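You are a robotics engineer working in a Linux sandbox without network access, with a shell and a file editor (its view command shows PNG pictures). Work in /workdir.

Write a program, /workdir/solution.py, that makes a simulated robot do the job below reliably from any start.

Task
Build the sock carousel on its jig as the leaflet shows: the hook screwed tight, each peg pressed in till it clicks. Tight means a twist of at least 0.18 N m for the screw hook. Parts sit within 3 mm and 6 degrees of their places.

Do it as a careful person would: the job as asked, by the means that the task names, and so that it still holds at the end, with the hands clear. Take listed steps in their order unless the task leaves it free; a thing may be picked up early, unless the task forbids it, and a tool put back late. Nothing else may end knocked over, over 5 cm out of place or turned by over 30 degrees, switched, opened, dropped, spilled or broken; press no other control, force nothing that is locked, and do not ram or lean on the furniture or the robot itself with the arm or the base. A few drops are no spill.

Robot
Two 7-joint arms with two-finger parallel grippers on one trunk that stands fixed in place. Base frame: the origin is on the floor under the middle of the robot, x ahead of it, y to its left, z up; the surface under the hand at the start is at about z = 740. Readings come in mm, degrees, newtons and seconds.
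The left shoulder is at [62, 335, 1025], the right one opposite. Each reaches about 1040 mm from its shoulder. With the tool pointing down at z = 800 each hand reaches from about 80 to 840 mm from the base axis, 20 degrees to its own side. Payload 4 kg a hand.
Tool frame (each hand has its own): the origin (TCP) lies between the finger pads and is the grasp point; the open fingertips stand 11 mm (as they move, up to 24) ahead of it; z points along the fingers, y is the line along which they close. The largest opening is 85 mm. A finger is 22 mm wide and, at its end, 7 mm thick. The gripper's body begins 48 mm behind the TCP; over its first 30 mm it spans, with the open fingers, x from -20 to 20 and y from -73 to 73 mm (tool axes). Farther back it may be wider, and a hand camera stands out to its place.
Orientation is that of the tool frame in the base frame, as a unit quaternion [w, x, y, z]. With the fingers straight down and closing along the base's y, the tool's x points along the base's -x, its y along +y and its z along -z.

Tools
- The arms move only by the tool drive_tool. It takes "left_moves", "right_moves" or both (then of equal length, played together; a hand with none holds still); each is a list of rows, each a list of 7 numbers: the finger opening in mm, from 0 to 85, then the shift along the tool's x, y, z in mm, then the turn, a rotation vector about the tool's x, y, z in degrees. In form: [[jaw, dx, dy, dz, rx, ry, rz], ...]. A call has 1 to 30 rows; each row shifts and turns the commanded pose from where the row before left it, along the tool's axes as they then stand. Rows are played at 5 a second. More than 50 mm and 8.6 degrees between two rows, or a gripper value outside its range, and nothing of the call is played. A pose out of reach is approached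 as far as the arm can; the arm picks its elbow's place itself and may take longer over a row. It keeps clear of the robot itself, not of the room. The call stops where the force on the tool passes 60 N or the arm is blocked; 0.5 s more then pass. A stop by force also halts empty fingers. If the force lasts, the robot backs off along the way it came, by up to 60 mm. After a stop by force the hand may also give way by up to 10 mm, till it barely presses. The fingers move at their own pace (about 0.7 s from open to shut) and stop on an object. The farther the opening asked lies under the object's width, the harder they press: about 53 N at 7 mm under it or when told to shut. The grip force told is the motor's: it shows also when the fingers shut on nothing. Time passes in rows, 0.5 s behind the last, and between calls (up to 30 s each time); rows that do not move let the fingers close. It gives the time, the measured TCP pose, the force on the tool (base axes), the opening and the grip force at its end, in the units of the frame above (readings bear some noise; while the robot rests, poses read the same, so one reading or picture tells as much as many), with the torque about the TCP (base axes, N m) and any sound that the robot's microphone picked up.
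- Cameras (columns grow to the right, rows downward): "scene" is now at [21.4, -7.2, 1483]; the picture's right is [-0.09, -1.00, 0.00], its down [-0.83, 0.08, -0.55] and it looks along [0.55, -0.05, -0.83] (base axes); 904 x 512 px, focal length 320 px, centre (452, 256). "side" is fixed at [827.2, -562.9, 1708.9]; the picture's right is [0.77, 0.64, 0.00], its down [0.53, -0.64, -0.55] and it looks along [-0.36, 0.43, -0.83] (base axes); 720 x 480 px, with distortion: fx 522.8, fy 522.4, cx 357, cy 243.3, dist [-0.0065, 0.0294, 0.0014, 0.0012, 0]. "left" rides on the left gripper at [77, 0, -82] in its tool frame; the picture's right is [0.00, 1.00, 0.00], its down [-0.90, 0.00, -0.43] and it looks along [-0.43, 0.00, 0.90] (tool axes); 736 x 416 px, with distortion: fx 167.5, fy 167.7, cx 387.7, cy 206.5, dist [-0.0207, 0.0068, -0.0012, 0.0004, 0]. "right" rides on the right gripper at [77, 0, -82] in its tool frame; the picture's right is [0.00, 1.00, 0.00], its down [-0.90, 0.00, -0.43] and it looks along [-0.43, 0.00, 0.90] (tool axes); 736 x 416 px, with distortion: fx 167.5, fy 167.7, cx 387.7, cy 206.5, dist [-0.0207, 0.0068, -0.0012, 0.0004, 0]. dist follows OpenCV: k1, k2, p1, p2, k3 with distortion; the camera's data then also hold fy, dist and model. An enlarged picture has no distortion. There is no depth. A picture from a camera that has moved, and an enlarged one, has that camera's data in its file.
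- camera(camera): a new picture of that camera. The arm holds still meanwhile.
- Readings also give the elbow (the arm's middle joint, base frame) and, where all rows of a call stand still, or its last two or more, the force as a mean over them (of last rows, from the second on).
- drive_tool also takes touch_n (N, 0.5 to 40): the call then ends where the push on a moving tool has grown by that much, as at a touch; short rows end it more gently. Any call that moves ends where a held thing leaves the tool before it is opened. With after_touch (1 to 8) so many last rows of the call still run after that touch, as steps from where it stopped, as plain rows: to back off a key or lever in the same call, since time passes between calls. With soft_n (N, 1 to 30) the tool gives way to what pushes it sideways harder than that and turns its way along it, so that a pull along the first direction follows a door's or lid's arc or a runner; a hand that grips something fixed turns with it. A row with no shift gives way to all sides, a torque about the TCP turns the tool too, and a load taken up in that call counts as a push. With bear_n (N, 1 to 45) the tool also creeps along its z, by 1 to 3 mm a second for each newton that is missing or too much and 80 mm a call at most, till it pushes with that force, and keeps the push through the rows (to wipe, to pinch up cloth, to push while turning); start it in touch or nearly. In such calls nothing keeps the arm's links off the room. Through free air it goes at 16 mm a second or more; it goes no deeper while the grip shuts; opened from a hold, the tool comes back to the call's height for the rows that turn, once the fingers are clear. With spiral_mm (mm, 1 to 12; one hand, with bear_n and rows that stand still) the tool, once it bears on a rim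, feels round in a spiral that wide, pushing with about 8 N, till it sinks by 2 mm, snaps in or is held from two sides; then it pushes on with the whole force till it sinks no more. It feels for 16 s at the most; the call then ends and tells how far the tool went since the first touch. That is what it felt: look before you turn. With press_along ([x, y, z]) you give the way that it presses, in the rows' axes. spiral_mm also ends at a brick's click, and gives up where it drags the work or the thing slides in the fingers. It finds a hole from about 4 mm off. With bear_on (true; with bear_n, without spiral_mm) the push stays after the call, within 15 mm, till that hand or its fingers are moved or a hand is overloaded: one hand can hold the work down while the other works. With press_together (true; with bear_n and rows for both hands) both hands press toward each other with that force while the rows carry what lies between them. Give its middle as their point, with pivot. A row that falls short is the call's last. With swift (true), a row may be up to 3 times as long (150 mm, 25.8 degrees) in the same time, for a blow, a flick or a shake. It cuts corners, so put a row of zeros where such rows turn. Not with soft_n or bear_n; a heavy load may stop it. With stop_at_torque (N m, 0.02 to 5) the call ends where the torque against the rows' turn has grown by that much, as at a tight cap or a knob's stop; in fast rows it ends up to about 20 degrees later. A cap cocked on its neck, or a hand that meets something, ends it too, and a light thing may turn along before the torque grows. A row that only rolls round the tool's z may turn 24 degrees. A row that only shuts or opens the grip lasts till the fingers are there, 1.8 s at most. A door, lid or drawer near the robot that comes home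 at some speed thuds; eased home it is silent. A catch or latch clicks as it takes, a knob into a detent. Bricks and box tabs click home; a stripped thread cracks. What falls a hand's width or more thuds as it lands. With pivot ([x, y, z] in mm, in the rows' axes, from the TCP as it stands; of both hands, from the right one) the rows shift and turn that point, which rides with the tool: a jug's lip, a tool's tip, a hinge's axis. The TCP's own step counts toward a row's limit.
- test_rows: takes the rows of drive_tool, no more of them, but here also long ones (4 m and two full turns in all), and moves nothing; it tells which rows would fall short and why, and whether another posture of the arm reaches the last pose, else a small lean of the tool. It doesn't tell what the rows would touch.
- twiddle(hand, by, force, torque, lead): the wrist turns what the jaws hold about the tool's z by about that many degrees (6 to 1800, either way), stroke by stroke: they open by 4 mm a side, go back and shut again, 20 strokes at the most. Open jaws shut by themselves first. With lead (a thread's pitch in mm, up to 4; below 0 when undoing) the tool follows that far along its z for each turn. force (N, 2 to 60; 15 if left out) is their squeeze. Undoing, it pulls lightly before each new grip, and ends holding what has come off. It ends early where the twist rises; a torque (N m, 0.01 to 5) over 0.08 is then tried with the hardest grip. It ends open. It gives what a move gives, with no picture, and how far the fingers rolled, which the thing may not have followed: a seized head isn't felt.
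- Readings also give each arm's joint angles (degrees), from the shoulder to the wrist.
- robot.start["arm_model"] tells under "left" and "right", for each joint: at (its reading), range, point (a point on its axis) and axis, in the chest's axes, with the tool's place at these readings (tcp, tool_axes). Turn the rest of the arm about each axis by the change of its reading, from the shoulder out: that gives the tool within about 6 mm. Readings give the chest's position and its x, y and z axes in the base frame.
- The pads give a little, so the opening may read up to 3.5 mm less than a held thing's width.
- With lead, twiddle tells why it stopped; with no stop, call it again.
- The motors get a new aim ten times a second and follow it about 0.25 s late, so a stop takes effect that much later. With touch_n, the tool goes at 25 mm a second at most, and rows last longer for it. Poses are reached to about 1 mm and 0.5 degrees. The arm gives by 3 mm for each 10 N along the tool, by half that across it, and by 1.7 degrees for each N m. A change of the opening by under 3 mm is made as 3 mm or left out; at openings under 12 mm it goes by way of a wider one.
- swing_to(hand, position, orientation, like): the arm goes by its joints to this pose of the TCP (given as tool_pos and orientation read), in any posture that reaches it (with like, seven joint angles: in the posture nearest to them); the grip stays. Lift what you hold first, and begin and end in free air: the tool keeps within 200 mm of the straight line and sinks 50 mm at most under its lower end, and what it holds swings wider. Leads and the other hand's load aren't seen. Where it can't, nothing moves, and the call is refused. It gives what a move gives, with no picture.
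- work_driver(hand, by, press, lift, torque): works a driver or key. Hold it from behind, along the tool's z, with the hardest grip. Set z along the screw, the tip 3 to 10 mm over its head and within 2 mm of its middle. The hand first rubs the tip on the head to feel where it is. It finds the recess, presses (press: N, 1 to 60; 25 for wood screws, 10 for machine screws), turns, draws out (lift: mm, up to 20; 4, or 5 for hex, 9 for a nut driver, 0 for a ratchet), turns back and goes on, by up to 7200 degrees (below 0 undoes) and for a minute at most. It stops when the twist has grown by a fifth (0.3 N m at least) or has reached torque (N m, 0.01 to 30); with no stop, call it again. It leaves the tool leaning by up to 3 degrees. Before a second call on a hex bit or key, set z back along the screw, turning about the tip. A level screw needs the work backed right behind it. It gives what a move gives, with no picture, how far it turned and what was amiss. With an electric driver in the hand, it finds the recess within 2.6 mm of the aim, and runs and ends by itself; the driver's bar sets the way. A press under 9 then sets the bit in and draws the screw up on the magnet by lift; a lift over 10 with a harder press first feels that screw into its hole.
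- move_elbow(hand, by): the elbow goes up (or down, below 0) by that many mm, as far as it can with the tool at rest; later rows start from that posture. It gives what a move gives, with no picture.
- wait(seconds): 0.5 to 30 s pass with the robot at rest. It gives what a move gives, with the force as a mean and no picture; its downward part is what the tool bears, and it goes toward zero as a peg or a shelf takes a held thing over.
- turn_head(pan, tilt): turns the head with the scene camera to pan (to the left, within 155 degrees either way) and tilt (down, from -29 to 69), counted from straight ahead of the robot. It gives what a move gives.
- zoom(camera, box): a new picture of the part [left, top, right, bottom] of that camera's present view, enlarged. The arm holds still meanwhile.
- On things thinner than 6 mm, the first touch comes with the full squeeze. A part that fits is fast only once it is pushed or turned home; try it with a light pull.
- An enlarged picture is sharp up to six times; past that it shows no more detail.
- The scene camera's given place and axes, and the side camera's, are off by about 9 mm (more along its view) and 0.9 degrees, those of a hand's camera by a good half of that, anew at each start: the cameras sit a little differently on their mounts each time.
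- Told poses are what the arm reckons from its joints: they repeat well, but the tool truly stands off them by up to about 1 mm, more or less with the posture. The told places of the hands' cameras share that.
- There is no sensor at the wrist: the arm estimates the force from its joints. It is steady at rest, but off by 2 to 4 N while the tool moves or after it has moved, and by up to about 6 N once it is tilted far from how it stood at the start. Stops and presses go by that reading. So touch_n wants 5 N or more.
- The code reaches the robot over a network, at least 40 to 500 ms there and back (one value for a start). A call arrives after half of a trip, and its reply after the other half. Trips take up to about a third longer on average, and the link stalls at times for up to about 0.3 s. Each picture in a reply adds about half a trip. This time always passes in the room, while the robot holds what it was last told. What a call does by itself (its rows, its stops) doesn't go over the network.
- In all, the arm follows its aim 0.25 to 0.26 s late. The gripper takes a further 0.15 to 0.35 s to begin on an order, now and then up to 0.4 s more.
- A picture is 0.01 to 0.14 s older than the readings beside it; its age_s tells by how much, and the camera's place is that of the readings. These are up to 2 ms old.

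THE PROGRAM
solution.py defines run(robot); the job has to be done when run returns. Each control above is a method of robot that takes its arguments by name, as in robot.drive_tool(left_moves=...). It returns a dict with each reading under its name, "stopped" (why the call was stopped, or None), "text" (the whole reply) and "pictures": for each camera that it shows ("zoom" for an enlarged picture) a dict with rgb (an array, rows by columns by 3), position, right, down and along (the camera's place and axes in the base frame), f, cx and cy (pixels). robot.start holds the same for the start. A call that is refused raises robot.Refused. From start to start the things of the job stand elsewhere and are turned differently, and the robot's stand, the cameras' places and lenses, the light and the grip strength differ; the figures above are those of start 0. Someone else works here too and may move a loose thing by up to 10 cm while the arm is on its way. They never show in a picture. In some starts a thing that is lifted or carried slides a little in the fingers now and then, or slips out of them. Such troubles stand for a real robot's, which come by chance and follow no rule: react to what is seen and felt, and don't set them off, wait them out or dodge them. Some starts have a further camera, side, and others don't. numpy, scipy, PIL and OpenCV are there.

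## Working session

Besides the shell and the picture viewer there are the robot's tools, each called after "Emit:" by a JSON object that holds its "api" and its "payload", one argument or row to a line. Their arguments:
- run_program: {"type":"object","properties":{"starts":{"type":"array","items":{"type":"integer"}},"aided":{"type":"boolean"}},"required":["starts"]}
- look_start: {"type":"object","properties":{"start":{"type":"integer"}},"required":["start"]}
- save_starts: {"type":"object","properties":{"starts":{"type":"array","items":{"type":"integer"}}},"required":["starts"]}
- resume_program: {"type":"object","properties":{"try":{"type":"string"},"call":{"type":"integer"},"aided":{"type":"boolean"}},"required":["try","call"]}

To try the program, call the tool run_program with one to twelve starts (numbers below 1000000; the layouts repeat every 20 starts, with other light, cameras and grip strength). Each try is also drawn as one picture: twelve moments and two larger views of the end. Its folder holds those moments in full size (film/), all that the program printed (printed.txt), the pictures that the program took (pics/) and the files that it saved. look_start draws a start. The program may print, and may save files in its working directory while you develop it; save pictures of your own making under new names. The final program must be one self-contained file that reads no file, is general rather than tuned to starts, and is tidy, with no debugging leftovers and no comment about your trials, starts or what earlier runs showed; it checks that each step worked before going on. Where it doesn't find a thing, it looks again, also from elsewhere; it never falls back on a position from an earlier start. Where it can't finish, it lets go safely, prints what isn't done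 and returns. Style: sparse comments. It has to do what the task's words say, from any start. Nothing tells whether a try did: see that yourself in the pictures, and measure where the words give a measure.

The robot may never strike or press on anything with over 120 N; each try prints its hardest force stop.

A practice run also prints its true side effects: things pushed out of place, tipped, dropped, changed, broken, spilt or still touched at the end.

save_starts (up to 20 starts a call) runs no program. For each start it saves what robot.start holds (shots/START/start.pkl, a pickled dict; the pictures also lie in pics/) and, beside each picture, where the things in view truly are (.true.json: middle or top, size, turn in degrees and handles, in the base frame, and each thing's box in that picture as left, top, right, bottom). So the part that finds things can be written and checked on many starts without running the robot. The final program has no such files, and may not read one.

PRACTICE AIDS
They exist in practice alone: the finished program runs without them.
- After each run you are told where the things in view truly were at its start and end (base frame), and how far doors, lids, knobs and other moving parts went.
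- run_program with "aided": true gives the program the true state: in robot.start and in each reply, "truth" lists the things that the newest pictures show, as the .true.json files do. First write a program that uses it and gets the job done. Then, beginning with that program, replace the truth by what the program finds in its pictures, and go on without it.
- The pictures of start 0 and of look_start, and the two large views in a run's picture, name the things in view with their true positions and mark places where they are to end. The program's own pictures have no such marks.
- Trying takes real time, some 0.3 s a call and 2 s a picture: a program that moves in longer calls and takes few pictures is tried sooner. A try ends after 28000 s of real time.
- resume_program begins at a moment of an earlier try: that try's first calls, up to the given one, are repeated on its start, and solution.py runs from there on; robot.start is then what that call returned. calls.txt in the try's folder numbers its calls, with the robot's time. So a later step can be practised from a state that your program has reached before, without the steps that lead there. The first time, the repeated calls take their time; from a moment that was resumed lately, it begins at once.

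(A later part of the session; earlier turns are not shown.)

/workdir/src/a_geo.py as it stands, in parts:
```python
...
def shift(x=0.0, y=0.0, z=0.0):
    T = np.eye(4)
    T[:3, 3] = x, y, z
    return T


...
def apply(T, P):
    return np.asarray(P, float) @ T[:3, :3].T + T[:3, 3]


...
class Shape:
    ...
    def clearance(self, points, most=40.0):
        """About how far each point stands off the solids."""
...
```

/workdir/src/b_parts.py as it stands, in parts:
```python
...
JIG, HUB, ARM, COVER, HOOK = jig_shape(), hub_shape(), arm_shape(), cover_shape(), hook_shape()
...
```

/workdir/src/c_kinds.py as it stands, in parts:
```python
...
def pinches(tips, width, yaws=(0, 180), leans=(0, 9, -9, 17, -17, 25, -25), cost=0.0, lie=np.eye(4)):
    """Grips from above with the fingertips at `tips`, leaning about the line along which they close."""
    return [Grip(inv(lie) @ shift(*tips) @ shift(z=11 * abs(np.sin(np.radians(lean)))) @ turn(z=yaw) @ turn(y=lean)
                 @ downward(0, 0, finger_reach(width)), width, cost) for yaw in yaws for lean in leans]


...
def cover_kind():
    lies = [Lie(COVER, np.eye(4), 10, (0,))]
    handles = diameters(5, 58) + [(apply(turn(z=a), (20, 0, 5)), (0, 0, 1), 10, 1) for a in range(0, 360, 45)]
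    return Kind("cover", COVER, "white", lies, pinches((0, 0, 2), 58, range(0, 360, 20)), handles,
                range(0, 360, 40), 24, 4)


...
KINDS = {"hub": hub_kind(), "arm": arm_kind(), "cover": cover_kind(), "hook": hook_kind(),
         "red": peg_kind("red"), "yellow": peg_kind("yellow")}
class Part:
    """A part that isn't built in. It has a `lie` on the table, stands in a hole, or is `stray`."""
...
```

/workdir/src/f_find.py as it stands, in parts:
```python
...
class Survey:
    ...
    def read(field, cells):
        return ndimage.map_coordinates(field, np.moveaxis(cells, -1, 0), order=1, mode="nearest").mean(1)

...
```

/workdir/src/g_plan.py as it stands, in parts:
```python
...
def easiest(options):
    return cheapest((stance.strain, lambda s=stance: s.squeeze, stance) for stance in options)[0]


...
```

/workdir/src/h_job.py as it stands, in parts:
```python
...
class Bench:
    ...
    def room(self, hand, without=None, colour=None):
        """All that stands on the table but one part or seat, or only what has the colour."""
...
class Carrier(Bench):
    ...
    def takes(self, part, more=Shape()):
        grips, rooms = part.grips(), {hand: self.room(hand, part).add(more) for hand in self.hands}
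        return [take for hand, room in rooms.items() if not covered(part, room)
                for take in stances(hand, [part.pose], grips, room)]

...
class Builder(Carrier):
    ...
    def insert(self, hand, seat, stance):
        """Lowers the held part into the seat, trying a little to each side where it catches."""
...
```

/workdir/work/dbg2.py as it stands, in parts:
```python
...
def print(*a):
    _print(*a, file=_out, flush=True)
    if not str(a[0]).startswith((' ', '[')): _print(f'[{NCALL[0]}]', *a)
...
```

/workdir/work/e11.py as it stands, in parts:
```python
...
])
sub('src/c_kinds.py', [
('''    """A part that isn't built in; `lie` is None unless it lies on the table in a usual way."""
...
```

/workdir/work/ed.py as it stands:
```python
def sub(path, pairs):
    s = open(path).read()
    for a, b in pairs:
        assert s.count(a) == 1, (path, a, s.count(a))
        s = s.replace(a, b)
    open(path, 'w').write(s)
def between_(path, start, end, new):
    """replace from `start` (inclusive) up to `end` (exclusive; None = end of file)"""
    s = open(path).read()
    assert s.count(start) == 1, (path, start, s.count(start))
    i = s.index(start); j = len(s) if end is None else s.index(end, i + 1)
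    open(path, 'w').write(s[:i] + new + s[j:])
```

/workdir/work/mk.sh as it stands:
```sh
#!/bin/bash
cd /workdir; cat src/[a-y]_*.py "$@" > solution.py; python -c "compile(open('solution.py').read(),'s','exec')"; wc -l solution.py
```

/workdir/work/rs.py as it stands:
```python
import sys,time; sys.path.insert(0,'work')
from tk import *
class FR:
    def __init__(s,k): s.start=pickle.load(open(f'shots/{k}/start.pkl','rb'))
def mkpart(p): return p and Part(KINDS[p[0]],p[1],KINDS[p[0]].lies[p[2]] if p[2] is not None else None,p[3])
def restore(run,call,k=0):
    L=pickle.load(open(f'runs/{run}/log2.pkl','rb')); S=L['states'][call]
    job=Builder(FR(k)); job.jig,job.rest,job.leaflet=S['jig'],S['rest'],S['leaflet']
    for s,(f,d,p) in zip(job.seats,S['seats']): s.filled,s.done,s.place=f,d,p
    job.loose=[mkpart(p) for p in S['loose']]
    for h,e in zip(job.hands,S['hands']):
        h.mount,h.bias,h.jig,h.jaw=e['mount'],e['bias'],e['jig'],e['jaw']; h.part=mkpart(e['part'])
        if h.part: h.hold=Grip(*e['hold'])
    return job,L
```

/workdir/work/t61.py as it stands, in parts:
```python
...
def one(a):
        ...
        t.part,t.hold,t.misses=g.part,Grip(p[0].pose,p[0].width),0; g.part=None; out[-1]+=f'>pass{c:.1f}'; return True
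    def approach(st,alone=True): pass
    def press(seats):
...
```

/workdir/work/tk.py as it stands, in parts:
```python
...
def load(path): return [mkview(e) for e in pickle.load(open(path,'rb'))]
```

```bash
cd /workdir && cat > work/t63.py <<'E'
exec(open('work/rs.py').read())
np.set_printoptions(legacy='1.25',precision=2)
job,L=restore('052_start18',0)
W=pickle.load(open('work/worlds.pkl','rb')); J,R,Lf,parts=W[18]
K={k.name:k for k in KINDS.values()}
job.jig,job.rest,job.leaflet=J,R,Lf
for h in job.hands: h.jig=J
job.loose=[Part(K[n],T,None if l is None else K[n].lies[l]) for n,T,l in parts]
p=next(p for p in job.loose if p.kind.shape is COVER)
T0=p.pose
for name,g in (('now',p.kind.grips),('10',pinches((0,0,2),58,range(0,360,10))),('10+21',pinches((0,0,2),58,range(0,360,10),(0,9,-9,17,-17,21,-21,25,-25)))):
    p.kind.grips=g; print(name); t=time.time()
    for dx in range(-16,70,8):
        row=''
        for dy in range(-24,130,8):
            p.pose=shift(dx,dy)@T0
            if job.room(job.hands[0],p).clearance(apply(p.pose,COVER.cloud)+(0,0,1)).min()<0.5: row+='#'; continue
            e=easiest(job.takes(p)); row+='.' if e is None else e.hand.side[0]
        print('%4d'%dx,row)
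    print(time.time()-t)
E
OMP_NUM_THREADS=1 python work/t63.py; python - <<'E'
import json,glob
for s in (18,218,238,258,278,298):
    for f in glob.glob(f'/workdir/shots/{s}/pics/*scene*.true.json')[:1]+glob.glob(f'/workdir/shots/{s}/pics/*side*.true.json')[:1]:
        d=json.load(open(f)); d=d if isinstance(d,list) else d.get('things',d)
        print(s,[(x['name'],x['centre']) for x in d if 'cover' in x['name'] or 'jig' in x['name']])
E
```

```text
now
 -16 r.....l.llllllllllll
  -8 rrlr.ll..lllllllllll
   0 rlrlllllllllllllllll
   8 rrllllrlllllllllllll
  16 rrrlllllllllllllllll
  24 rrllllllllllllllllll
  32 rrllllllllllllllllll
  40 rrllllllllllllllllll
  48 rrllllllllllllllllll
  56 ###############lllll
  64 ####################
5.7410829067230225
10
 -16 rr....l.llllllllllll
  -8 rrlrllllllllllllllll
   0 rrllllllllllllllllll
   8 rrllllllllllllllllll
  16 rrrlllllllllllllllll
  24 rrllllllllllllllllll
  32 rrllllllllllllllllll
  40 rrllllllllllllllllll
  48 rrllllllllllllllllll
  56 ###############lllll
  64 ####################
10.218448638916016
10+21
 -16 rr....l.llllllllllll
  -8 rrllllllllllllllllll
   0 rrllllllllllllllllll
   8 rrllllllllllllllllll
  16 rrrlllllllllllllllll
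  24 rrllllllllllllllllll
  32 rrllllllllllllllllll
  40 rrllllllllllllllllll
  48 rrllllllllllllllllll
  56 ###############lllll
  64 ####################
12.36345100402832
18 [('hub cover', [804.0, 27.0, 745.0])]
18 [('hub cover', [804.0, 27.0, 745.0])]
218 [('hub cover', [804.0, 27.0, 745.0])]
218 [('hub cover', [804.0, 27.0, 745.0])]
238 [('hub cover', [804.0, 27.0, 745.0])]
238 [('hub cover', [804.0, 27.0, 745.0])]
258 [('hub cover', [804.0, 27.0, 745.0])]
258 [('hub cover', [804.0, 27.0, 745.0])]
278 [('hub cover', [804.0, 27.0, 745.0])]
278 [('hub cover', [804.0, 27.0, 745.0])]
298 [('hub cover', [804.0, 27.0, 745.0])]
298 [('hub cover', [804.0, 27.0, 745.0])]
```

```bash
cd /workdir && python - <<'E'
import sys; sys.path.insert(0,'work')
from ed import *
sub('src/c_kinds.py',[('pinches((0, 0, 2), 58, range(0, 360, 20))','pinches((0, 0, 2), 58, range(0, 360, 10))')])
E
sed -i 's/^    def approach(st,alone=True): pass/    def approach(st,alone=True): pass\n    job.extract=lambda *a:1\/0/' work/t61.py
OMP_NUM_THREADS=1 timeout 570 python work/t61.py 2 2 3 4 5 6 7 8 9 > work/t61.txt 2>&1; wc -l work/t61.txt; grep -E "EXC|LOOP|DOWN| P[0-9i]" work/t61.txt | cut -c1-330; grep -E "^18 " work/t61.txt | cut -c1-330
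```

```text
160 work/t61.txt
17 2 3s n=16 hoo:l0.6>DOWN hub:l0+0 arm:l0+0 arm:r0.3+0 arm:r0+0 arm:l1.7+0 cov:r0+0 hoo:l0>pass0.7+0.1 red:r0+0 red:r0+0 red:r0+0 red:r0.2+0 yel:r0+0 yel:r0+0 yel:r0+0 yel:r0+0.3
18 2 4s n=21 cov:l3.4>DOWN hub:r0.2+0.3 arm:l0+0 arm:l0+0.4 arm:l0+0 arm:l0.7+0.2 cov:l0.2+0.2 hoo:r0.2>pass1.2+0.3 red:l2.2+0.2 red:r0+0 red:l0.2+0.2 red:r0+0 red:l0+0 red:r0+0 yel:r0+0 yel:l0.2+0.2 yel:r0+0 yel:l0.7+0.7 yel:r0+0 yel:l0+0 yel:r0+0
18 3 4s n=21 cov:l3.2>DOWN hub:r0.2+0.3 arm:l0+0 arm:l0+0.3 arm:l0+0 arm:l0.9+0.2 cov:l0.2+0.2 hoo:r0.2>pass1.2+0.3 red:r0+0 red:l0+0 red:r0+0 red:l0.2+0.2 red:r0+0 red:l0+0 red:r0+0 yel:l0.9+0.7 yel:r0+0 yel:l0.7+0.7 yel:r0+0 yel:l0+0 yel:r0+0
17 4 3s n=16 hoo:l0.6>DOWN hub:l0+0 arm:l0.4+0.2 arm:r0+0 arm:l1.7+0 arm:l0+0 cov:r0+0 hoo:l0>pass1.0+0.1 red:r0+0 red:r0+0 red:r0+0 red:r0+0 yel:r0+0 yel:r0+0 yel:r0+0 yel:r0+0.3
18 4 4s n=21 cov:r3.2>DOWN hub:r0.2+0.2 arm:l0+0 arm:l0+0.2 arm:l0+0 arm:l0+0 cov:r0.2+0.2 hoo:r0.2>pass1.2+0.3 red:l1.9+0.2 red:r0+0 red:l0.2+0.2 red:r0+0 red:l0+0 red:r0+0 yel:r0+0 yel:l0.2+0.2 yel:r0+0 yel:l0.7+0.7 yel:r0+0 yel:l0+0 yel:r0+0
0 5 1s n=1 EXC ZeroDivisionError division by zero
18 5 1s n=1 EXC ZeroDivisionError division by zero
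17 6 4s n=16 hoo:l0.6>DOWN hub:l0+0 arm:l0+0 arm:r0.3+0 arm:r0+0 arm:l1.7+0 cov:r0+0 hoo:l0>pass0.7+0.1 red:r0+0 red:r0+0 red:r0+0 red:r0.1+0 yel:r0+0 yel:r0+0 yel:r0+0 yel:r0+0.3
18 6 5s n=21 cov:l2.2>DOWN hub:r0.2+0.3 arm:l0+0 arm:l0+0.2 arm:l0+0 arm:l0.9+0.2 cov:l0.2+0.2 hoo:r0.2>pass1.0+0.3 red:r0+0 red:l0+0 red:r0+0 red:l0.2+0.2 red:l1.1+0.7 red:r0+0 yel:r0+0 yel:l0.2+0.2 yel:r0+0 yel:l0.7+0.7 yel:r0+0 yel:l0+0 yel:r0+0
0 7 1s n=1 EXC ZeroDivisionError division by zero
18 7 4s n=21 cov:l3.3>DOWN hub:r0.2+0.3 arm:l0+0 arm:l0+0.4 arm:l0+0 arm:l1.0+0.2 cov:l0+0 hoo:r0.2>pass1.0+0.3 red:l2.2+0.2 red:r0+0 red:l0.2+0.2 red:r0+0 red:l0+0 red:r0+0 yel:r0+0 yel:l0.2+0.2 yel:r0+0 yel:l0.7+0.7 yel:r0+0 yel:l0+0 yel:r0+0
17 8 3s n=16 hoo:l0.6>DOWN hub:l0+0 arm:l0+0 arm:r0.3+0 arm:l1.6+0 arm:l0+0 cov:r0+0 hoo:l0>pass0.7+0.1 red:r0+0 red:r0+0 red:r0+0 red:r0+0 yel:r0+0 yel:r0+0 yel:r0+0 yel:r0+0.2
18 8 5s n=21 cov:l3.2>DOWN hub:r0.2+0.3 arm:l0+0 arm:l0+0.3 arm:l0.3+0 arm:l0.9+0.2 cov:l0.2+0.2 hoo:r0.2>pass1.0+0.3 red:l2.1+0.2 red:r0+0 red:l0.2+0.2 red:r0+0 red:l0+0 red:r0+0 yel:r0+0 yel:l0.2+0.2 yel:r0+0 yel:l0.7+0.7 yel:r0+0 yel:l0+0 yel:r0+0
18 9 4s n=21 cov:l3.3>DOWN hub:r0.2+0.3 arm:l0+0 arm:l0+0.2 arm:l0.2+0 arm:l0.8+0.2 cov:l0.2+0.2 hoo:r0.2>pass1.2+0.3 red:r0+0 red:l0+0 red:r0+0 red:l0.2+0.2 red:l1.1+0.7 red:r0+0 yel:r0+0 yel:l0.2+0.2 yel:r0+0 yel:l0.7+0.7 yel:r0+0 yel:l0+0 yel:r0+0
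18 2 4s n=21 cov:l3.4>DOWN hub:r0.2+0.3 arm:l0+0 arm:l0+0.4 arm:l0+0 arm:l0.7+0.2 cov:l0.2+0.2 hoo:r0.2>pass1.2+0.3 red:l2.2+0.2 red:r0+0 red:l0.2+0.2 red:r0+0 red:l0+0 red:r0+0 yel:r0+0 yel:l0.2+0.2 yel:r0+0 yel:l0.7+0.7 yel:r0+0 yel:l0+0 yel:r0+0
18 3 4s n=21 cov:l3.2>DOWN hub:r0.2+0.3 arm:l0+0 arm:l0+0.3 arm:l0+0 arm:l0.9+0.2 cov:l0.2+0.2 hoo:r0.2>pass1.2+0.3 red:r0+0 red:l0+0 red:r0+0 red:l0.2+0.2 red:r0+0 red:l0+0 red:r0+0 yel:l0.9+0.7 yel:r0+0 yel:l0.7+0.7 yel:r0+0 yel:l0+0 yel:r0+0
18 4 4s n=21 cov:r3.2>DOWN hub:r0.2+0.2 arm:l0+0 arm:l0+0.2 arm:l0+0 arm:l0+0 cov:r0.2+0.2 hoo:r0.2>pass1.2+0.3 red:l1.9+0.2 red:r0+0 red:l0.2+0.2 red:r0+0 red:l0+0 red:r0+0 yel:r0+0 yel:l0.2+0.2 yel:r0+0 yel:l0.7+0.7 yel:r0+0 yel:l0+0 yel:r0+0
18 5 1s n=1 EXC ZeroDivisionError division by zero
18 6 5s n=21 cov:l2.2>DOWN hub:r0.2+0.3 arm:l0+0 arm:l0+0.2 arm:l0+0 arm:l0.9+0.2 cov:l0.2+0.2 hoo:r0.2>pass1.0+0.3 red:r0+0 red:l0+0 red:r0+0 red:l0.2+0.2 red:l1.1+0.7 red:r0+0 yel:r0+0 yel:l0.2+0.2 yel:r0+0 yel:l0.7+0.7 yel:r0+0 yel:l0+0 yel:r0+0
18 7 4s n=21 cov:l3.3>DOWN hub:r0.2+0.3 arm:l0+0 arm:l0+0.4 arm:l0+0 arm:l1.0+0.2 cov:l0+0 hoo:r0.2>pass1.0+0.3 red:l2.2+0.2 red:r0+0 red:l0.2+0.2 red:r0+0 red:l0+0 red:r0+0 yel:r0+0 yel:l0.2+0.2 yel:r0+0 yel:l0.7+0.7 yel:r0+0 yel:l0+0 yel:r0+0
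18 8 5s n=21 cov:l3.2>DOWN hub:r0.2+0.3 arm:l0+0 arm:l0+0.3 arm:l0.3+0 arm:l0.9+0.2 cov:l0.2+0.2 hoo:r0.2>pass1.0+0.3 red:l2.1+0.2 red:r0+0 red:l0.2+0.2 red:r0+0 red:l0+0 red:r0+0 yel:r0+0 yel:l0.2+0.2 yel:r0+0 yel:l0.7+0.7 yel:r0+0 yel:l0+0 yel:r0+0
18 9 4s n=21 cov:l3.3>DOWN hub:r0.2+0.3 arm:l0+0 arm:l0+0.2 arm:l0.2+0 arm:l0.8+0.2 cov:l0.2+0.2 hoo:r0.2>pass1.2+0.3 red:r0+0 red:l0+0 red:r0+0 red:l0.2+0.2 red:l1.1+0.7 red:r0+0 yel:r0+0 yel:l0.2+0.2 yel:r0+0 yel:l0.7+0.7 yel:r0+0 yel:l0+0 yel:r0+0
```

```bash
cd /workdir && grep -n "range(0, 360, 10)), handles" src/c_kinds.py; grep -n "def like\|def put\|def fill_slot\|^EASY" src/h_job.py; sed -i 's/^    job.extract=lambda \*a:1\/0/    def ex(p,h,g): raise GiveUp(f"extract {p.kind.name} {p.middle.round()} rel jig {(p.middle-job.jig[:3,3]).round()} rel rest {(p.middle-job.rest[:3,3]).round()} leaflet {(p.middle-job.leaflet[:3,3]).round()}")\n    job.extract=ex/' work/t61.py && cat > work/t64.py <<'E'
src=open('work/t61.py').read().split("if __name__")[0]; exec(src)
for a in ((0,5),(18,5),(0,7)): print(one(a))
E
python work/t64.py; python work/undef.py; work/mk.sh work/dbg2.py; rm -rf bak/src_053; cp -r src bak/src_053
```

```text
64:    return Kind("cover", COVER, "white", lies, pinches((0, 0, 2), 58, range(0, 360, 10)), handles,
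6:EASY = 3.0      # a way for a peg that costs more than this is better split between the hands
235:    def like(self, seat):
529:    def put(self, hand, seat, stance):
695:    def fill_slot(self, far, *nearer):
0 5 1s n=1 EXC GiveUp extract hook [ 584. -250.  750.] rel jig [  71. -305.   10.] rel rest [134.   6.  10.] leaflet [-172. -300.   10.]
18 5 1s n=1 EXC GiveUp extract arm [812. 261. 746.] rel jig [202. 153.   6.] rel rest [201. 524.   6.] leaflet [-70. 197.   6.]
0 7 1s n=1 EXC GiveUp extract arm [802. 454. 746.] rel jig [290. 397.   6.] rel rest [350. 709.   6.] leaflet [ 46. 404.   6.]
unused local back in add
unused local side in edges
unused local r in edges
unused local step in gripper_cloud
unused local middle in stray_pose
unused local x in overhead
unused local y in overhead
unused local now in open_seats
unused local last in open_seats
unused local grips in takes
unused local ends in plan_pick
unused local start in twist
unused local si0 in _wrap
unused globals {'os'}
unused methods []
long lines [2182, 2188, 2196, 2203, 2218, 2219, 2221, 2225, 2232, 2238, 2241, 2242, 2247, 2252, 2255, 2260, 2262, 2270, 2274, 2275, 2284, 2302, 2307, 2316, 2327]
2346 solution.py
```

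Emit:
{"api": "run_program", "payload": {
  "starts": [18,219,338,358,317,311,308,305,302,319],
  "aided": true
}}

```text
start 18: the program ran to its end; ended at 1395 s after 792 calls; force stops 0; side effects: none; picture: runs/053_start18/film.png
truly, at the start (base frame, mm): carousel hub middle [503.0, -330.0, 763.0], turned -110.0 degrees; carousel arm middle [527.0, 431.0, 746.0], turned 72.0 degrees; carousel arm middle [651.0, 370.0, 746.0], turned 94.0 degrees; carousel arm middle [455.0, 384.0, 746.0], turned 94.0 degrees; carousel arm middle [769.0, 315.0, 746.0], turned -105.0 degrees; hub cover middle [804.0, 27.0, 745.0], turned -165.0 degrees; red hanging peg middle [586.0, -174.0, 787.0], turned -90.0 degrees; yellow hanging peg middle [646.0, -224.0, 787.0], turned -90.0 degrees; red hanging peg middle [646.0, -274.0, 787.0], turned -90.0 degrees; yellow hanging peg middle [586.0, -324.0, 787.0], turned -90.0 degrees; red hanging peg middle [586.0, -224.0, 787.0], turned -90.0 degrees; yellow hanging peg middle [646.0, -174.0, 787.0], turned -90.0 degrees; red hanging peg middle [586.0, -274.0, 787.0], turned -90.0 degrees; yellow hanging peg middle [646.0, -324.0, 787.0], turned -90.0 degrees; screw hook middle [774.0, -162.0, 751.0], turned 66.0 degrees; peg rest middle [616.0, -249.0, 775.0], turned -90.0 degrees
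truly, at the end (base frame, mm): carousel hub middle [613.0, 100.0, 833.0], turned -135.0 degrees; carousel arm middle [553.0, 40.0, 828.0], turned -135.0 degrees; carousel arm middle [674.0, 40.0, 828.0], turned -45.0 degrees; carousel arm middle [675.0, 161.0, 828.0], turned 45.0 degrees; carousel arm middle [552.0, 161.0, 828.0], turned 136.0 degrees; hub cover middle [613.0, 100.0, 839.0], turned -81.0 degrees; red hanging peg middle [678.0, 164.0, 811.0], turned 45.0 degrees; yellow hanging peg middle [512.0, 200.0, 811.0], turned -42.0 degrees; red hanging peg middle [677.0, 37.0, 811.0], turned -46.0 degrees; yellow hanging peg middle [714.0, 0.0, 811.0], turned -45.0 degrees; red hanging peg middle [550.0, 38.0, 811.0], turned 44.0 degrees; yellow hanging peg middle [513.0, 1.0, 811.0], turned 45.0 degrees; red hanging peg middle [549.0, 164.0, 811.0], turned -42.0 degrees; yellow hanging peg middle [715.0, 201.0, 811.0], turned 46.0 degrees; screw hook middle [613.0, 100.0, 885.0], turned -110.0 degrees; peg rest middle [616.0, -249.0, 775.0], turned -90.0 degrees
[769] The carousel is built.
[779] real 1628s robot 1394.4 calls 779 views 156

start 219: the program ran to its end; ended at 1189 s after 672 calls; force stops 0; side effects: none; picture: runs/053_start219/film.png
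truly, at the start (base frame, mm): carousel hub middle [621.0, -234.0, 763.0], turned 16.0 degrees; carousel arm middle [484.0, 346.0, 746.0], turned -99.0 degrees; carousel arm middle [611.0, 376.0, 746.0], turned 4.0 degrees; carousel arm middle [620.0, -19.0, 746.0], turned 79.0 degrees; carousel arm middle [665.0, 233.0, 746.0], turned -177.0 degrees; hub cover middle [357.0, -180.0, 745.0], turned -93.0 degrees; red hanging peg middle [437.0, -291.0, 787.0], turned -76.0 degrees; yellow hanging peg middle [507.0, -326.0, 787.0], turned -76.0 degrees; red hanging peg middle [519.0, -374.0, 787.0], turned -76.0 degrees; yellow hanging peg middle [473.0, -437.0, 787.0], turned -76.0 degrees; red hanging peg middle [449.0, -340.0, 787.0], turned -76.0 degrees; yellow hanging peg middle [495.0, -277.0, 787.0], turned -76.0 degrees; red hanging peg middle [461.0, -389.0, 787.0], turned -76.0 degrees; yellow hanging peg middle [531.0, -423.0, 787.0], turned -76.0 degrees; screw hook middle [572.0, -143.0, 751.0], turned 77.0 degrees; peg rest middle [484.0, -357.0, 775.0], turned -76.0 degrees
truly, at the end (base frame, mm): carousel hub middle [463.0, 0.0, 833.0], turned 43.0 degrees; carousel arm middle [524.0, -61.0, 828.0], turned -45.0 degrees; carousel arm middle [525.0, 61.0, 828.0], turned 45.0 degrees; carousel arm middle [402.0, 61.0, 828.0], turned 136.0 degrees; carousel arm middle [403.0, -60.0, 828.0], turned -135.0 degrees; hub cover middle [463.0, -1.0, 839.0], turned -128.0 degrees; red hanging peg middle [400.0, -63.0, 811.0], turned 46.0 degrees; yellow hanging peg middle [362.0, 100.0, 811.0], turned 137.0 degrees; red hanging peg middle [527.0, 63.0, 811.0], turned 45.0 degrees; yellow hanging peg middle [564.0, -100.0, 811.0], turned -44.0 degrees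; red hanging peg middle [399.0, 64.0, 811.0], turned 136.0 degrees; yellow hanging peg middle [363.0, -100.0, 811.0], turned 46.0 degrees; red hanging peg middle [527.0, -63.0, 811.0], turned -44.0 degrees; yellow hanging peg middle [564.0, 100.0, 811.0], turned 46.0 degrees; screw hook middle [463.0, 0.0, 885.0], turned -143.0 degrees; peg rest middle [484.0, -357.0, 775.0], turned -76.0 degrees
[209] Trying again: the hands can't meet to pass the hook.
[649] The carousel is built.
[659] real 1413s robot 1189.3 calls 659 views 123

start 338: the program ran to its end; ended at 1147 s after 801 calls; force stops 0; side effects: none; picture: runs/053_start338/film.png
truly, at the start (base frame, mm): carousel hub middle [503.0, -330.0, 763.0], turned -110.0 degrees; carousel arm middle [527.0, 431.0, 746.0], turned 72.0 degrees; carousel arm middle [651.0, 370.0, 746.0], turned 94.0 degrees; carousel arm middle [455.0, 384.0, 746.0], turned 94.0 degrees; carousel arm middle [769.0, 315.0, 746.0], turned -105.0 degrees; hub cover middle [804.0, 27.0, 745.0], turned -165.0 degrees; red hanging peg middle [586.0, -174.0, 787.0], turned -90.0 degrees; yellow hanging peg middle [646.0, -224.0, 787.0], turned -90.0 degrees; red hanging peg middle [646.0, -274.0, 787.0], turned -90.0 degrees; yellow hanging peg middle [586.0, -324.0, 787.0], turned -90.0 degrees; red hanging peg middle [586.0, -224.0, 787.0], turned -90.0 degrees; yellow hanging peg middle [646.0, -174.0, 787.0], turned -90.0 degrees; red hanging peg middle [586.0, -274.0, 787.0], turned -90.0 degrees; yellow hanging peg middle [646.0, -324.0, 787.0], turned -90.0 degrees; screw hook middle [774.0, -162.0, 751.0], turned 66.0 degrees; peg rest middle [616.0, -249.0, 775.0], turned -90.0 degrees
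truly, at the end (base frame, mm): carousel hub middle [613.0, 100.0, 833.0], turned -135.0 degrees; carousel arm middle [674.0, 161.0, 828.0], turned 45.0 degrees; carousel arm middle [674.0, 40.0, 828.0], turned -45.0 degrees; carousel arm middle [553.0, 39.0, 828.0], turned -135.0 degrees; carousel arm middle [553.0, 161.0, 828.0], turned 135.0 degrees; hub cover middle [612.0, 101.0, 839.0], turned 161.0 degrees; red hanging peg middle [677.0, 164.0, 811.0], turned 45.0 degrees; yellow hanging peg middle [513.0, 200.0, 811.0], turned -45.0 degrees; red hanging peg middle [677.0, 37.0, 811.0], turned -45.0 degrees; yellow hanging peg middle [714.0, 0.0, 811.0], turned -45.0 degrees; red hanging peg middle [550.0, 37.0, 811.0], turned 43.0 degrees; yellow hanging peg middle [513.0, 0.0, 811.0], turned 42.0 degrees; red hanging peg middle [550.0, 163.0, 811.0], turned -45.0 degrees; yellow hanging peg middle [714.0, 200.0, 811.0], turned 45.0 degrees; screw hook middle [613.0, 100.0, 885.0], turned -119.0 degrees; peg rest middle [616.0, -249.0, 775.0], turned -90.0 degrees
[781] The carousel is built.
[791] real 1424s robot 1146.9 calls 791 views 153

start 358: the program ran to its end; ended at 1279 s after 833 calls; force stops 0; side effects: none; picture: runs/053_start358/film.png
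truly, at the start (base frame, mm): carousel hub middle [503.0, -330.0, 763.0], turned -110.0 degrees; carousel arm middle [527.0, 431.0, 746.0], turned 72.0 degrees; carousel arm middle [651.0, 370.0, 746.0], turned 94.0 degrees; carousel arm middle [455.0, 384.0, 746.0], turned 94.0 degrees; carousel arm middle [769.0, 315.0, 746.0], turned -105.0 degrees; hub cover middle [804.0, 27.0, 745.0], turned -165.0 degrees; red hanging peg middle [586.0, -174.0, 787.0], turned -90.0 degrees; yellow hanging peg middle [646.0, -224.0, 787.0], turned -90.0 degrees; red hanging peg middle [646.0, -274.0, 787.0], turned -90.0 degrees; yellow hanging peg middle [586.0, -324.0, 787.0], turned -90.0 degrees; red hanging peg middle [586.0, -224.0, 787.0], turned -90.0 degrees; yellow hanging peg middle [646.0, -174.0, 787.0], turned -90.0 degrees; red hanging peg middle [586.0, -274.0, 787.0], turned -90.0 degrees; yellow hanging peg middle [646.0, -324.0, 787.0], turned -90.0 degrees; screw hook middle [774.0, -162.0, 751.0], turned 66.0 degrees; peg rest middle [616.0, -249.0, 775.0], turned -90.0 degrees
truly, at the end (base frame, mm): carousel hub middle [613.0, 100.0, 833.0], turned -135.0 degrees; carousel arm middle [673.0, 161.0, 828.0], turned 45.0 degrees; carousel arm middle [675.0, 39.0, 828.0], turned -45.0 degrees; carousel arm middle [552.0, 161.0, 828.0], turned 135.0 degrees; carousel arm middle [553.0, 40.0, 828.0], turned -135.0 degrees; hub cover middle [614.0, 100.0, 839.0], turned -161.0 degrees; red hanging peg middle [676.0, 164.0, 811.0], turned 46.0 degrees; yellow hanging peg middle [513.0, 200.0, 811.0], turned -43.0 degrees; red hanging peg middle [677.0, 37.0, 811.0], turned -44.0 degrees; yellow hanging peg middle [714.0, 0.0, 811.0], turned -45.0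 degrees; red hanging peg middle [550.0, 37.0, 811.0], turned 46.0 degrees; yellow hanging peg middle [513.0, 0.0, 811.0], turned 45.0 degrees; red hanging peg middle [549.0, 164.0, 811.0], turned -44.0 degrees; yellow hanging peg middle [713.0, 201.0, 811.0], turned 46.0 degrees; screw hook middle [613.0, 100.0, 885.0], turned -125.0 degrees; peg rest middle [615.0, -249.0, 775.0], turned -90.0 degrees
[583] Trying again: the right hand can't get there that way.
[594] Trying again: the right hand can't get there that way.
[605] Trying again: the right hand can't get there that way.
[812] The carousel is built.
[822] real 1523s robot 1279.2 calls 822 views 156

start 317: the program ran to its end; ended at 1148 s after 728 calls; force stops 0; side effects: none; picture: runs/053_start317/film.png
truly, at the start (base frame, mm): carousel hub middle [545.0, -52.0, 763.0], turned -144.0 degrees; carousel arm middle [332.0, 411.0, 746.0], turned 108.0 degrees; carousel arm middle [554.0, 105.0, 746.0], turned 139.0 degrees; carousel arm middle [362.0, 283.0, 746.0], turned 15.0 degrees; carousel arm middle [276.0, 192.0, 746.0], turned -155.0 degrees; hub cover middle [539.0, -169.0, 745.0], turned -75.0 degrees; red hanging peg middle [379.0, -299.0, 787.0], turned -61.0 degrees; yellow hanging peg middle [456.0, -313.0, 787.0], turned -61.0 degrees; red hanging peg middle [480.0, -357.0, 787.0], turned -61.0 degrees; yellow hanging peg middle [452.0, -430.0, 787.0], turned -61.0 degrees; red hanging peg middle [403.0, -343.0, 787.0], turned -61.0 degrees; yellow hanging peg middle [431.0, -270.0, 787.0], turned -61.0 degrees; red hanging peg middle [428.0, -386.0, 787.0], turned -61.0 degrees; yellow hanging peg middle [505.0, -400.0, 787.0], turned -61.0 degrees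; screw hook middle [303.0, -149.0, 751.0], turned 72.0 degrees; peg rest middle [442.0, -350.0, 775.0], turned -61.0 degrees
truly, at the end (base frame, mm): carousel hub middle [363.0, 0.0, 833.0], turned -45.0 degrees; carousel arm middle [302.0, -60.0, 828.0], turned -135.0 degrees; carousel arm middle [424.0, 61.0, 828.0], turned 44.0 degrees; carousel arm middle [302.0, 61.0, 828.0], turned 135.0 degrees; carousel arm middle [424.0, -60.0, 828.0], turned -45.0 degrees; hub cover middle [363.0, 1.0, 839.0], turned 52.0 degrees; red hanging peg middle [299.0, -63.0, 811.0], turned 45.0 degrees; yellow hanging peg middle [464.0, -99.0, 811.0], turned -46.0 degrees; red hanging peg middle [427.0, 64.0, 811.0], turned 43.0 degrees; yellow hanging peg middle [262.0, 101.0, 811.0], turned 135.0 degrees; red hanging peg middle [427.0, -63.0, 811.0], turned -46.0 degrees; yellow hanging peg middle [262.0, -99.0, 811.0], turned 45.0 degrees; red hanging peg middle [299.0, 64.0, 811.0], turned 136.0 degrees; yellow hanging peg middle [464.0, 100.0, 811.0], turned 45.0 degrees; screw hook middle [362.0, 0.0, 885.0], turned 144.0 degrees; peg rest middle [442.0, -350.0, 775.0], turned -61.0 degrees
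[79] Trying again: the hub has slipped in or out of the right hand.
[713] The carousel is built.
[723] real 1377s robot 1147.6 calls 723 views 143

start 311: the program ran to its end; ended at 1107 s after 700 calls; force stops 0; side effects: none; picture: runs/053_start311/film.png
truly, at the start (base frame, mm): carousel hub middle [693.0, -17.0, 763.0], turned 108.0 degrees; carousel arm middle [558.0, 374.0, 746.0], turned 54.0 degrees; carousel arm middle [380.0, 366.0, 746.0], turned 56.0 degrees; carousel arm middle [703.0, 269.0, 746.0], turned 102.0 degrees; carousel arm middle [565.0, 150.0, 746.0], turned -11.0 degrees; hub cover middle [562.0, -502.0, 745.0], turned 9.0 degrees; red hanging peg middle [498.0, -178.0, 787.0], turned -91.0 degrees; yellow hanging peg middle [557.0, -229.0, 787.0], turned -91.0 degrees; red hanging peg middle [556.0, -279.0, 787.0], turned -91.0 degrees; yellow hanging peg middle [495.0, -328.0, 787.0], turned -91.0 degrees; red hanging peg middle [497.0, -228.0, 787.0], turned -91.0 degrees; yellow hanging peg middle [558.0, -179.0, 787.0], turned -91.0 degrees; red hanging peg middle [496.0, -278.0, 787.0], turned -91.0 degrees; yellow hanging peg middle [555.0, -329.0, 787.0], turned -91.0 degrees; screw hook middle [429.0, -496.0, 751.0], turned -39.0 degrees; peg rest middle [527.0, -253.0, 775.0], turned -91.0 degrees
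truly, at the end (base frame, mm): carousel hub middle [463.0, 0.0, 833.0], turned 135.0 degrees; carousel arm middle [524.0, -60.0, 828.0], turned -45.0 degrees; carousel arm middle [524.0, 61.0, 828.0], turned 45.0 degrees; carousel arm middle [402.0, -61.0, 828.0], turned -135.0 degrees; carousel arm middle [403.0, 60.0, 828.0], turned 135.0 degrees; hub cover middle [462.0, -1.0, 839.0], turned 134.0 degrees; red hanging peg middle [400.0, -63.0, 811.0], turned -138.0 degrees; yellow hanging peg middle [363.0, 100.0, 811.0], turned -48.0 degrees; red hanging peg middle [527.0, 64.0, 811.0], turned 43.0 degrees; yellow hanging peg middle [563.0, -100.0, 811.0], turned 133.0 degrees; red hanging peg middle [400.0, 63.0, 811.0], turned -45.0 degrees; yellow hanging peg middle [363.0, -100.0, 811.0], turned 44.0 degrees; red hanging peg middle [526.0, -63.0, 811.0], turned 133.0 degrees; yellow hanging peg middle [564.0, 100.0, 811.0], turned 46.0 degrees; screw hook middle [462.0, 0.0, 885.0], turned -141.0 degrees; peg rest middle [527.0, -253.0, 775.0], turned -91.0 degrees
[677] The carousel is built.
[687] real 1372s robot 1107.3 calls 687 views 123

start 308: the program ran to its end; ended at 926 s after 636 calls; force stops 0; side effects: none; picture: runs/053_start308/film.png
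truly, at the start (base frame, mm): carousel hub middle [589.0, -136.0, 763.0], turned 53.0 degrees; carousel arm middle [349.0, 164.0, 746.0], turned -168.0 degrees; carousel arm middle [602.0, 40.0, 746.0], turned 79.0 degrees; carousel arm middle [324.0, 316.0, 746.0], turned -125.0 degrees; carousel arm middle [498.0, 259.0, 746.0], turned 29.0 degrees; hub cover middle [582.0, -291.0, 745.0], turned 172.0 degrees; red hanging peg middle [361.0, -237.0, 787.0], turned -115.0 degrees; yellow hanging peg middle [394.0, -307.0, 787.0], turned -115.0 degrees; red hanging peg middle [373.0, -353.0, 787.0], turned -115.0 degrees; yellow hanging peg middle [298.0, -373.0, 787.0], turned -115.0 degrees; red hanging peg middle [340.0, -282.0, 787.0], turned -115.0 degrees; yellow hanging peg middle [415.0, -262.0, 787.0], turned -115.0 degrees; red hanging peg middle [319.0, -327.0, 787.0], turned -115.0 degrees; yellow hanging peg middle [352.0, -398.0, 787.0], turned -115.0 degrees; screw hook middle [565.0, -404.0, 751.0], turned -62.0 degrees; carousel leaflet middle [779.0, 10.0, 873.0], turned -88.0 degrees
truly, at the end (base frame, mm): carousel hub middle [413.0, 0.0, 833.0], turned 135.0 degrees; carousel arm middle [352.0, 60.0, 828.0], turned 135.0 degrees; carousel arm middle [474.0, -60.0, 828.0], turned -45.0 degrees; carousel arm middle [352.0, -61.0, 828.0], turned -135.0 degrees; carousel arm middle [473.0, 60.0, 828.0], turned 45.0 degrees; hub cover middle [413.0, 1.0, 839.0], turned -65.0 degrees; red hanging peg middle [477.0, -63.0, 811.0], turned -46.0 degrees; yellow hanging peg middle [513.0, 100.0, 811.0], turned -134.0 degrees; red hanging peg middle [350.0, 63.0, 811.0], turned 137.0 degrees; yellow hanging peg middle [514.0, -100.0, 811.0],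 turned 135.0 degrees; red hanging peg middle [476.0, 63.0, 811.0], turned 45.0 degrees; yellow hanging peg middle [313.0, 100.0, 811.0], turned -45.0 degrees; red hanging peg middle [350.0, -64.0, 811.0], turned -136.0 degrees; yellow hanging peg middle [313.0, -101.0, 811.0], turned 46.0 degrees; screw hook middle [413.0, -1.0, 885.0], turned -130.0 degrees; peg rest middle [357.0, -317.0, 775.0], turned -115.0 degrees
[616] The carousel is built.
[626] real 1196s robot 926.1 calls 626 views 123

start 305: the program ran to its end; ended at 1197 s after 744 calls; force stops 0; side effects: none; picture: runs/053_start305/film.png
truly, at the start (base frame, mm): carousel hub middle [258.0, -79.0, 763.0], turned 175.0 degrees; carousel arm middle [280.0, 426.0, 746.0], turned -29.0 degrees; carousel arm middle [422.0, 306.0, 746.0], turned -4.0 degrees; carousel arm middle [393.0, 434.0, 746.0], turned 88.0 degrees; carousel arm middle [538.0, 433.0, 746.0], turned -87.0 degrees; hub cover middle [624.0, -229.0, 745.0], turned 157.0 degrees; red hanging peg middle [344.0, -113.0, 787.0], turned -76.0 degrees; yellow hanging peg middle [415.0, -147.0, 787.0], turned -76.0 degrees; red hanging peg middle [427.0, -196.0, 787.0], turned -76.0 degrees; yellow hanging peg middle [380.0, -259.0, 787.0], turned -76.0 degrees; red hanging peg middle [356.0, -161.0, 787.0], turned -76.0 degrees; yellow hanging peg middle [403.0, -99.0, 787.0], turned -76.0 degrees; red hanging peg middle [368.0, -210.0, 787.0], turned -76.0 degrees; yellow hanging peg middle [438.0, -244.0, 787.0], turned -76.0 degrees; screw hook middle [552.0, -108.0, 751.0], turned 128.0 degrees; peg rest middle [391.0, -179.0, 775.0], turned -76.0 degrees
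truly, at the end (base frame, mm): carousel hub middle [363.0, 150.0, 833.0], turned -134.0 degrees; carousel arm middle [424.0, 90.0, 828.0], turned -45.0 degrees; carousel arm middle [302.0, 90.0, 828.0], turned -136.0 degrees; carousel arm middle [425.0, 211.0, 828.0], turned 44.0 degrees; carousel arm middle [303.0, 211.0, 828.0], turned 135.0 degrees; hub cover middle [363.0, 150.0, 839.0], turned -115.0 degrees; red hanging peg middle [300.0, 87.0, 811.0], turned -136.0 degrees; yellow hanging peg middle [465.0, 250.0, 811.0], turned 47.0 degrees; red hanging peg middle [427.0, 214.0, 811.0], turned 45.0 degrees; yellow hanging peg middle [262.0, 51.0, 811.0], turned 44.0 degrees; red hanging peg middle [427.0, 87.0, 811.0], turned -46.0 degrees; yellow hanging peg middle [464.0, 50.0, 811.0], turned 135.0 degrees; red hanging peg middle [300.0, 214.0, 811.0], turned 134.0 degrees; yellow hanging peg middle [263.0, 251.0, 811.0], turned 134.0 degrees; screw hook middle [363.0, 151.0, 885.0], turned 146.0 degrees; peg rest middle [391.0, -179.0, 775.0], turned -76.0 degrees
[93] Trying again: the arm has slipped in or out of the left hand.
[720] The carousel is built.
[730] real 1464s robot 1196.8 calls 730 views 136

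start 302: the program ran to its end; ended at 1148 s after 763 calls; force stops 0; side effects: none; picture: runs/053_start302/film.png
truly, at the start (base frame, mm): carousel hub middle [494.0, -275.0, 763.0], turned -48.0 degrees; carousel arm middle [226.0, 167.0, 746.0], turned -113.0 degrees; carousel arm middle [574.0, 167.0, 746.0], turned -112.0 degrees; carousel arm middle [385.0, 333.0, 746.0], turned -64.0 degrees; carousel arm middle [399.0, 134.0, 746.0], turned -3.0 degrees; hub cover middle [243.0, -345.0, 745.0], turned -142.0 degrees; red hanging peg middle [334.0, -297.0, 787.0], turned -85.0 degrees; yellow hanging peg middle [397.0, -342.0, 787.0], turned -85.0 degrees; red hanging peg middle [401.0, -392.0, 787.0], turned -85.0 degrees; yellow hanging peg middle [345.0, -447.0, 787.0], turned -85.0 degrees; red hanging peg middle [338.0, -347.0, 787.0], turned -85.0 degrees; yellow hanging peg middle [393.0, -293.0, 787.0], turned -85.0 degrees; red hanging peg middle [341.0, -397.0, 787.0], turned -85.0 degrees; yellow hanging peg middle [405.0, -442.0, 787.0], turned -85.0 degrees; screw hook middle [539.0, -449.0, 751.0], turned -11.0 degrees; peg rest middle [369.0, -370.0, 775.0], turned -85.0 degrees
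truly, at the end (base frame, mm): carousel hub middle [363.0, -50.0, 833.0], turned 47.0 degrees; carousel arm middle [303.0, -111.0, 828.0], turned -136.0 degrees; carousel arm middle [424.0, 11.0, 828.0], turned 45.0 degrees; carousel arm middle [424.0, -110.0, 828.0], turned -45.0 degrees; carousel arm middle [303.0, 11.0, 828.0], turned 134.0 degrees; hub cover middle [363.0, -49.0, 839.0], turned -99.0 degrees; red hanging peg middle [427.0, 14.0, 811.0], turned 44.0 degrees; yellow hanging peg middle [464.0, -150.0, 811.0], turned -47.0 degrees; red hanging peg middle [300.0, 14.0, 811.0], turned -46.0 degrees; yellow hanging peg middle [263.0, -150.0, 811.0], turned 45.0 degrees; red hanging peg middle [300.0, -114.0, 811.0], turned 42.0 degrees; yellow hanging peg middle [264.0, 51.0, 811.0], turned -47.0 degrees; red hanging peg middle [427.0, -113.0, 811.0], turned -46.0 degrees; yellow hanging peg middle [464.0, 50.0, 811.0], turned 45.0 degrees; screw hook middle [363.0, -50.0, 885.0], turned -154.0 degrees; peg rest middle [369.0, -370.0, 775.0], turned -85.0 degrees
[94] Trying again: the arm isn't where it was.
[743] The carousel is built.
[753] real 1427s robot 1148.2 calls 753 views 138

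start 319: the program ran to its end; ended at 965 s after 714 calls; force stops 0; side effects: none; picture: runs/053_start319/film.png
truly, at the start (base frame, mm): carousel hub middle [621.0, -234.0, 763.0], turned 16.0 degrees; carousel arm middle [484.0, 346.0, 746.0], turned -99.0 degrees; carousel arm middle [611.0, 376.0, 746.0], turned 4.0 degrees; carousel arm middle [620.0, -19.0, 746.0], turned 79.0 degrees; carousel arm middle [665.0, 233.0, 746.0], turned -177.0 degrees; hub cover middle [357.0, -180.0, 745.0], turned -93.0 degrees; red hanging peg middle [437.0, -291.0, 787.0], turned -76.0 degrees; yellow hanging peg middle [507.0, -326.0, 787.0], turned -76.0 degrees; red hanging peg middle [519.0, -374.0, 787.0], turned -76.0 degrees; yellow hanging peg middle [473.0, -437.0, 787.0], turned -76.0 degrees; red hanging peg middle [449.0, -340.0, 787.0], turned -76.0 degrees; yellow hanging peg middle [495.0, -277.0, 787.0], turned -76.0 degrees; red hanging peg middle [461.0, -389.0, 787.0], turned -76.0 degrees; yellow hanging peg middle [531.0, -423.0, 787.0], turned -76.0 degrees; screw hook middle [572.0, -143.0, 751.0], turned 77.0 degrees; peg rest middle [484.0, -357.0, 775.0], turned -76.0 degrees
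truly, at the end (base frame, mm): carousel hub middle [463.0, 0.0, 833.0], turned 45.0 degrees; carousel arm middle [524.0, -61.0, 828.0], turned -45.0 degrees; carousel arm middle [524.0, 61.0, 828.0], turned 45.0 degrees; carousel arm middle [402.0, 61.0, 828.0], turned 135.0 degrees; carousel arm middle [402.0, -61.0, 828.0], turned -135.0 degrees; hub cover middle [463.0, 0.0, 839.0], turned -167.0 degrees; red hanging peg middle [399.0, -64.0, 811.0], turned 45.0 degrees; yellow hanging peg middle [363.0, 101.0, 811.0], turned -45.0 degrees; red hanging peg middle [527.0, 64.0, 811.0], turned 45.0 degrees; yellow hanging peg middle [564.0, -100.0, 811.0], turned -46.0 degrees; red hanging peg middle [399.0, 64.0, 811.0], turned -45.0 degrees; yellow hanging peg middle [362.0, -100.0, 811.0], turned 45.0 degrees; red hanging peg middle [527.0, -63.0, 811.0], turned -45.0 degrees; yellow hanging peg middle [564.0, 100.0, 811.0], turned 46.0 degrees; screw hook middle [463.0, -1.0, 885.0], turned -140.0 degrees; peg rest middle [484.0, -357.0, 775.0], turned -76.0 degrees
[201] Trying again: the hands can't meet to pass the hook.
[690] The carousel is built.
[700] real 1240s robot 965.2 calls 700 views 123
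```

```bash
cd /workdir; grep -v -E "^ +v[0-9]+ |YAW|twist" runs/053_start358/trace.txt | awk '/^\[5[5-9][0-9]\]|^\[6[0-2][0-9]\]/{p=1} /^\[6[3-9]/{p=0} p' | cut -c1-330; echo; grep -v -E "^ +v[0-9]+ |YAW|twist" runs/053_start319/trace.txt | grep -B6 -A10 "can't meet" | cut -c1-330; grep -B8 -A6 "has slipped" runs/053_start317/trace.txt runs/053_start305/trace.txt -h | cut -c1-220
```

```text
[557] t863.2 grasp 
    pick left yellow peg [509.   -3.7 864. ] gap 13.9 lean 9 posture [575.  59.  92.]
[568] t881.3 insert left yellow peg#11 
    miss [-0.07 -0.22  0.46] F [-0.5 -0.4  2.6] posture [652.  66.  67.]
[579] t899.8 press 
      TEST right hand would fall short: row 14 (row 14: the arm would meet the other arm; short by 23.0 mm and 0.0 degrees; no clear posture reaches the last pose from here; it does with the tool turned by [11.0, 11.0, 0.0] degrees about the base axes)
Trying again: the right hand can't get there that way.
[590] t917.7 press 
      TEST right hand would fall short: row 14 (row 14: the arm would meet the other arm; short by 25.0 mm and 0.0 degrees; no clear posture reaches the last pose from here; it does with the tool turned by [11.0, -11.0, 0.0] degrees about the base axes)
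Trying again: the right hand can't get there that way.
[601] t934.4 press 
      TEST right hand would fall short: row 23 (row 23: the arm would meet the other arm; short by 21.0 mm and 0.0 degrees; no clear posture reaches the last pose from here; it does with the tool turned by [11.0, 11.0, 0.0] degrees about the base axes)
Trying again: the right hand can't get there that way.
[612] t952.6 press 
      [628] t972.9 left [714.9 203.1 873.3] F[-1.5, -0.7, 13.1] gap 0 heard snap  None

    pick left cover [ 357.8 -180.1  763. ] gap 56.8 lean 0 posture [594.  52.  99.]
[180] t231.9 insert left cover#5 
    miss [ 0.58 -0.57  0.44] F [-2.5  1.9  4.9] posture [545.  55.   5.]
[190] t245.2 grasp 
    pick right hook [ 543.3 -139.8  781.9] gap 18.8 lean 12 posture [ 519.   44. -113.]
[201] t260.6 pass_on right hook#6
Trying again: the hands can't meet to pass the hook.
[206] t269.0 pass_on right hook#6
[220] t286.9 insert left hook#6 
      [229] t301.0 left [463.8   0.2 919. ] F[-0.4, 0.4, 1.6] gap 6 heard None  touch
    miss [0.24 0.39 8.06] F [-0.4  0.4  1.6] posture [562.  64. 125.]
[229] t301.0 screw left hook#6 
      [243] t335.2 left [463.8  -0.3 909.4] F[-1.0, -0.5, 0.3] gap 7 heard None  torque
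      [319] t467.1 left [463.   -0.5 903. ] F[-2.3, 0.9, 0.5] gap 7 heard None  torque
[366] t511.6 grasp 
  swing left [32.6, 38.3, 94.3, 97.3, -38.3, 87.1, 35.0] -> [-29.1, 14.5, -8.8, 94.8, 2.4, 70.9, -10.2] None
    pick right red peg [ 518.7 -374.8  838.8] gap 14.0 lean 0 posture [476.  45. -70.]
    v20 check_held [-2.16 -0.25  3.91] rv[ 0.34 -0.84 -0.77] 0.27 x 0.49
    v20 check_held [-0.67  0.44  2.01] rv[-0.23 -3.54 -1.65] 0.23 x 0.49
    v20 check_held [-2.6  -0.18  2.43] rv[ 0.06 -2.32 -1.36] 0.31 x 0.49
    v20 check_held [-0.99 -0.14  1.37] rv[ 0.3  -0.11 -1.05] 0.28 x 0.46
    v20 check_held [-1.73  0.05  1.76] rv[ 0.15 -2.15 -0.84] 0.25 x 0.45
[76] t114.4 insert right hub#0 
      TRUTH [78] right carousel hub in hand [ 0.63 -0.12  6.  ] -> [-3.32  0.87 67.42] at [542.0, -53.0, 763.0] tilt 0 gap 0.0
      [78] t116.5 right [545.7 -52.4 830.4] F[0.7, 1.0, -0.7] gap 0 heard None  stopped in row 1 (right hand): the held thing left the tool; the commanded pose is now the measured one
Trying again: the hub has slipped in or out of the right hand.
[85] t129.8 survey 
[99] t145.4 review 
    v25 review [-0.81  1.42  0.78] rv[ 2.38  2.59 -7.12] 0.08 x 0.68
    ...............
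    [('cover', 539, -169, 740, 0), ('arm', 361, 282, 740, 0), ('arm', 554, 105, 740, 0), ('hook', 263, -137, 754, 96), ('arm', 276, 192, 740, 0), ('arm', 332, 411, 740, 0), ('hub', 541, -52, 740, 0)] yyrryryr missing []
[120] t168.9 grasp 
--
    v24 <lambda> [-0.69  1.55  0.  ] rv[ 0.    0.   -0.01] 0.88 x 0.96
    v24 <lambda> [ 0.62 -1.56  0.  ] rv[0.   0.   0.05] 0.62 x 0.60
    v24 <lambda> [-0.69  1.53  0.  ] rv[0.   0.   0.01] 0.87 x 0.82
    v24 <lambda> [-0.44 -1.57  0.  ] rv[0.   0.   0.07] 0.73 x 0.58
    v25 <lambda> [0.11 0.11 0.  ] rv[ 0.    0.   -0.03] 0.79 x 0.92
    v25 <lambda> [-0.8 -0.1  0. ] rv[ 0.    0.   -0.01] 0.53 x 0.54
    pick left arm [396.9 308.1 766. ] gap 19.9 lean 0 posture [340.  19.   1.]
      [92] t138.0 left [396.9 308.3 825.4] F[0.8, 0.4, -1.3] gap 0 heard None  stopped in row 4 (left hand): the held thing left the tool; the commanded pose is now the measured one
Trying again: the arm has slipped in or out of the left hand.
[99] t150.9 survey 
[113] t169.4 review 
    v30 review [ 0.42 -0.38 -0.28] rv[-0.08  0.11  0.31] 0.65 x 0.90
    v30 review [-1.27  0.84 -1.98] rv[-0.46  0.26  0.63] 0.08 x 0.53
    v30 review [-1.3   0.74 -0.12] rv[-0.35 -1.14 -0.08] 0.06 x 0.49
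    v30 review [-1.54  0.19  0.21] rv[-0.95 -1.58  0.74] 0.08 x 0.54
```

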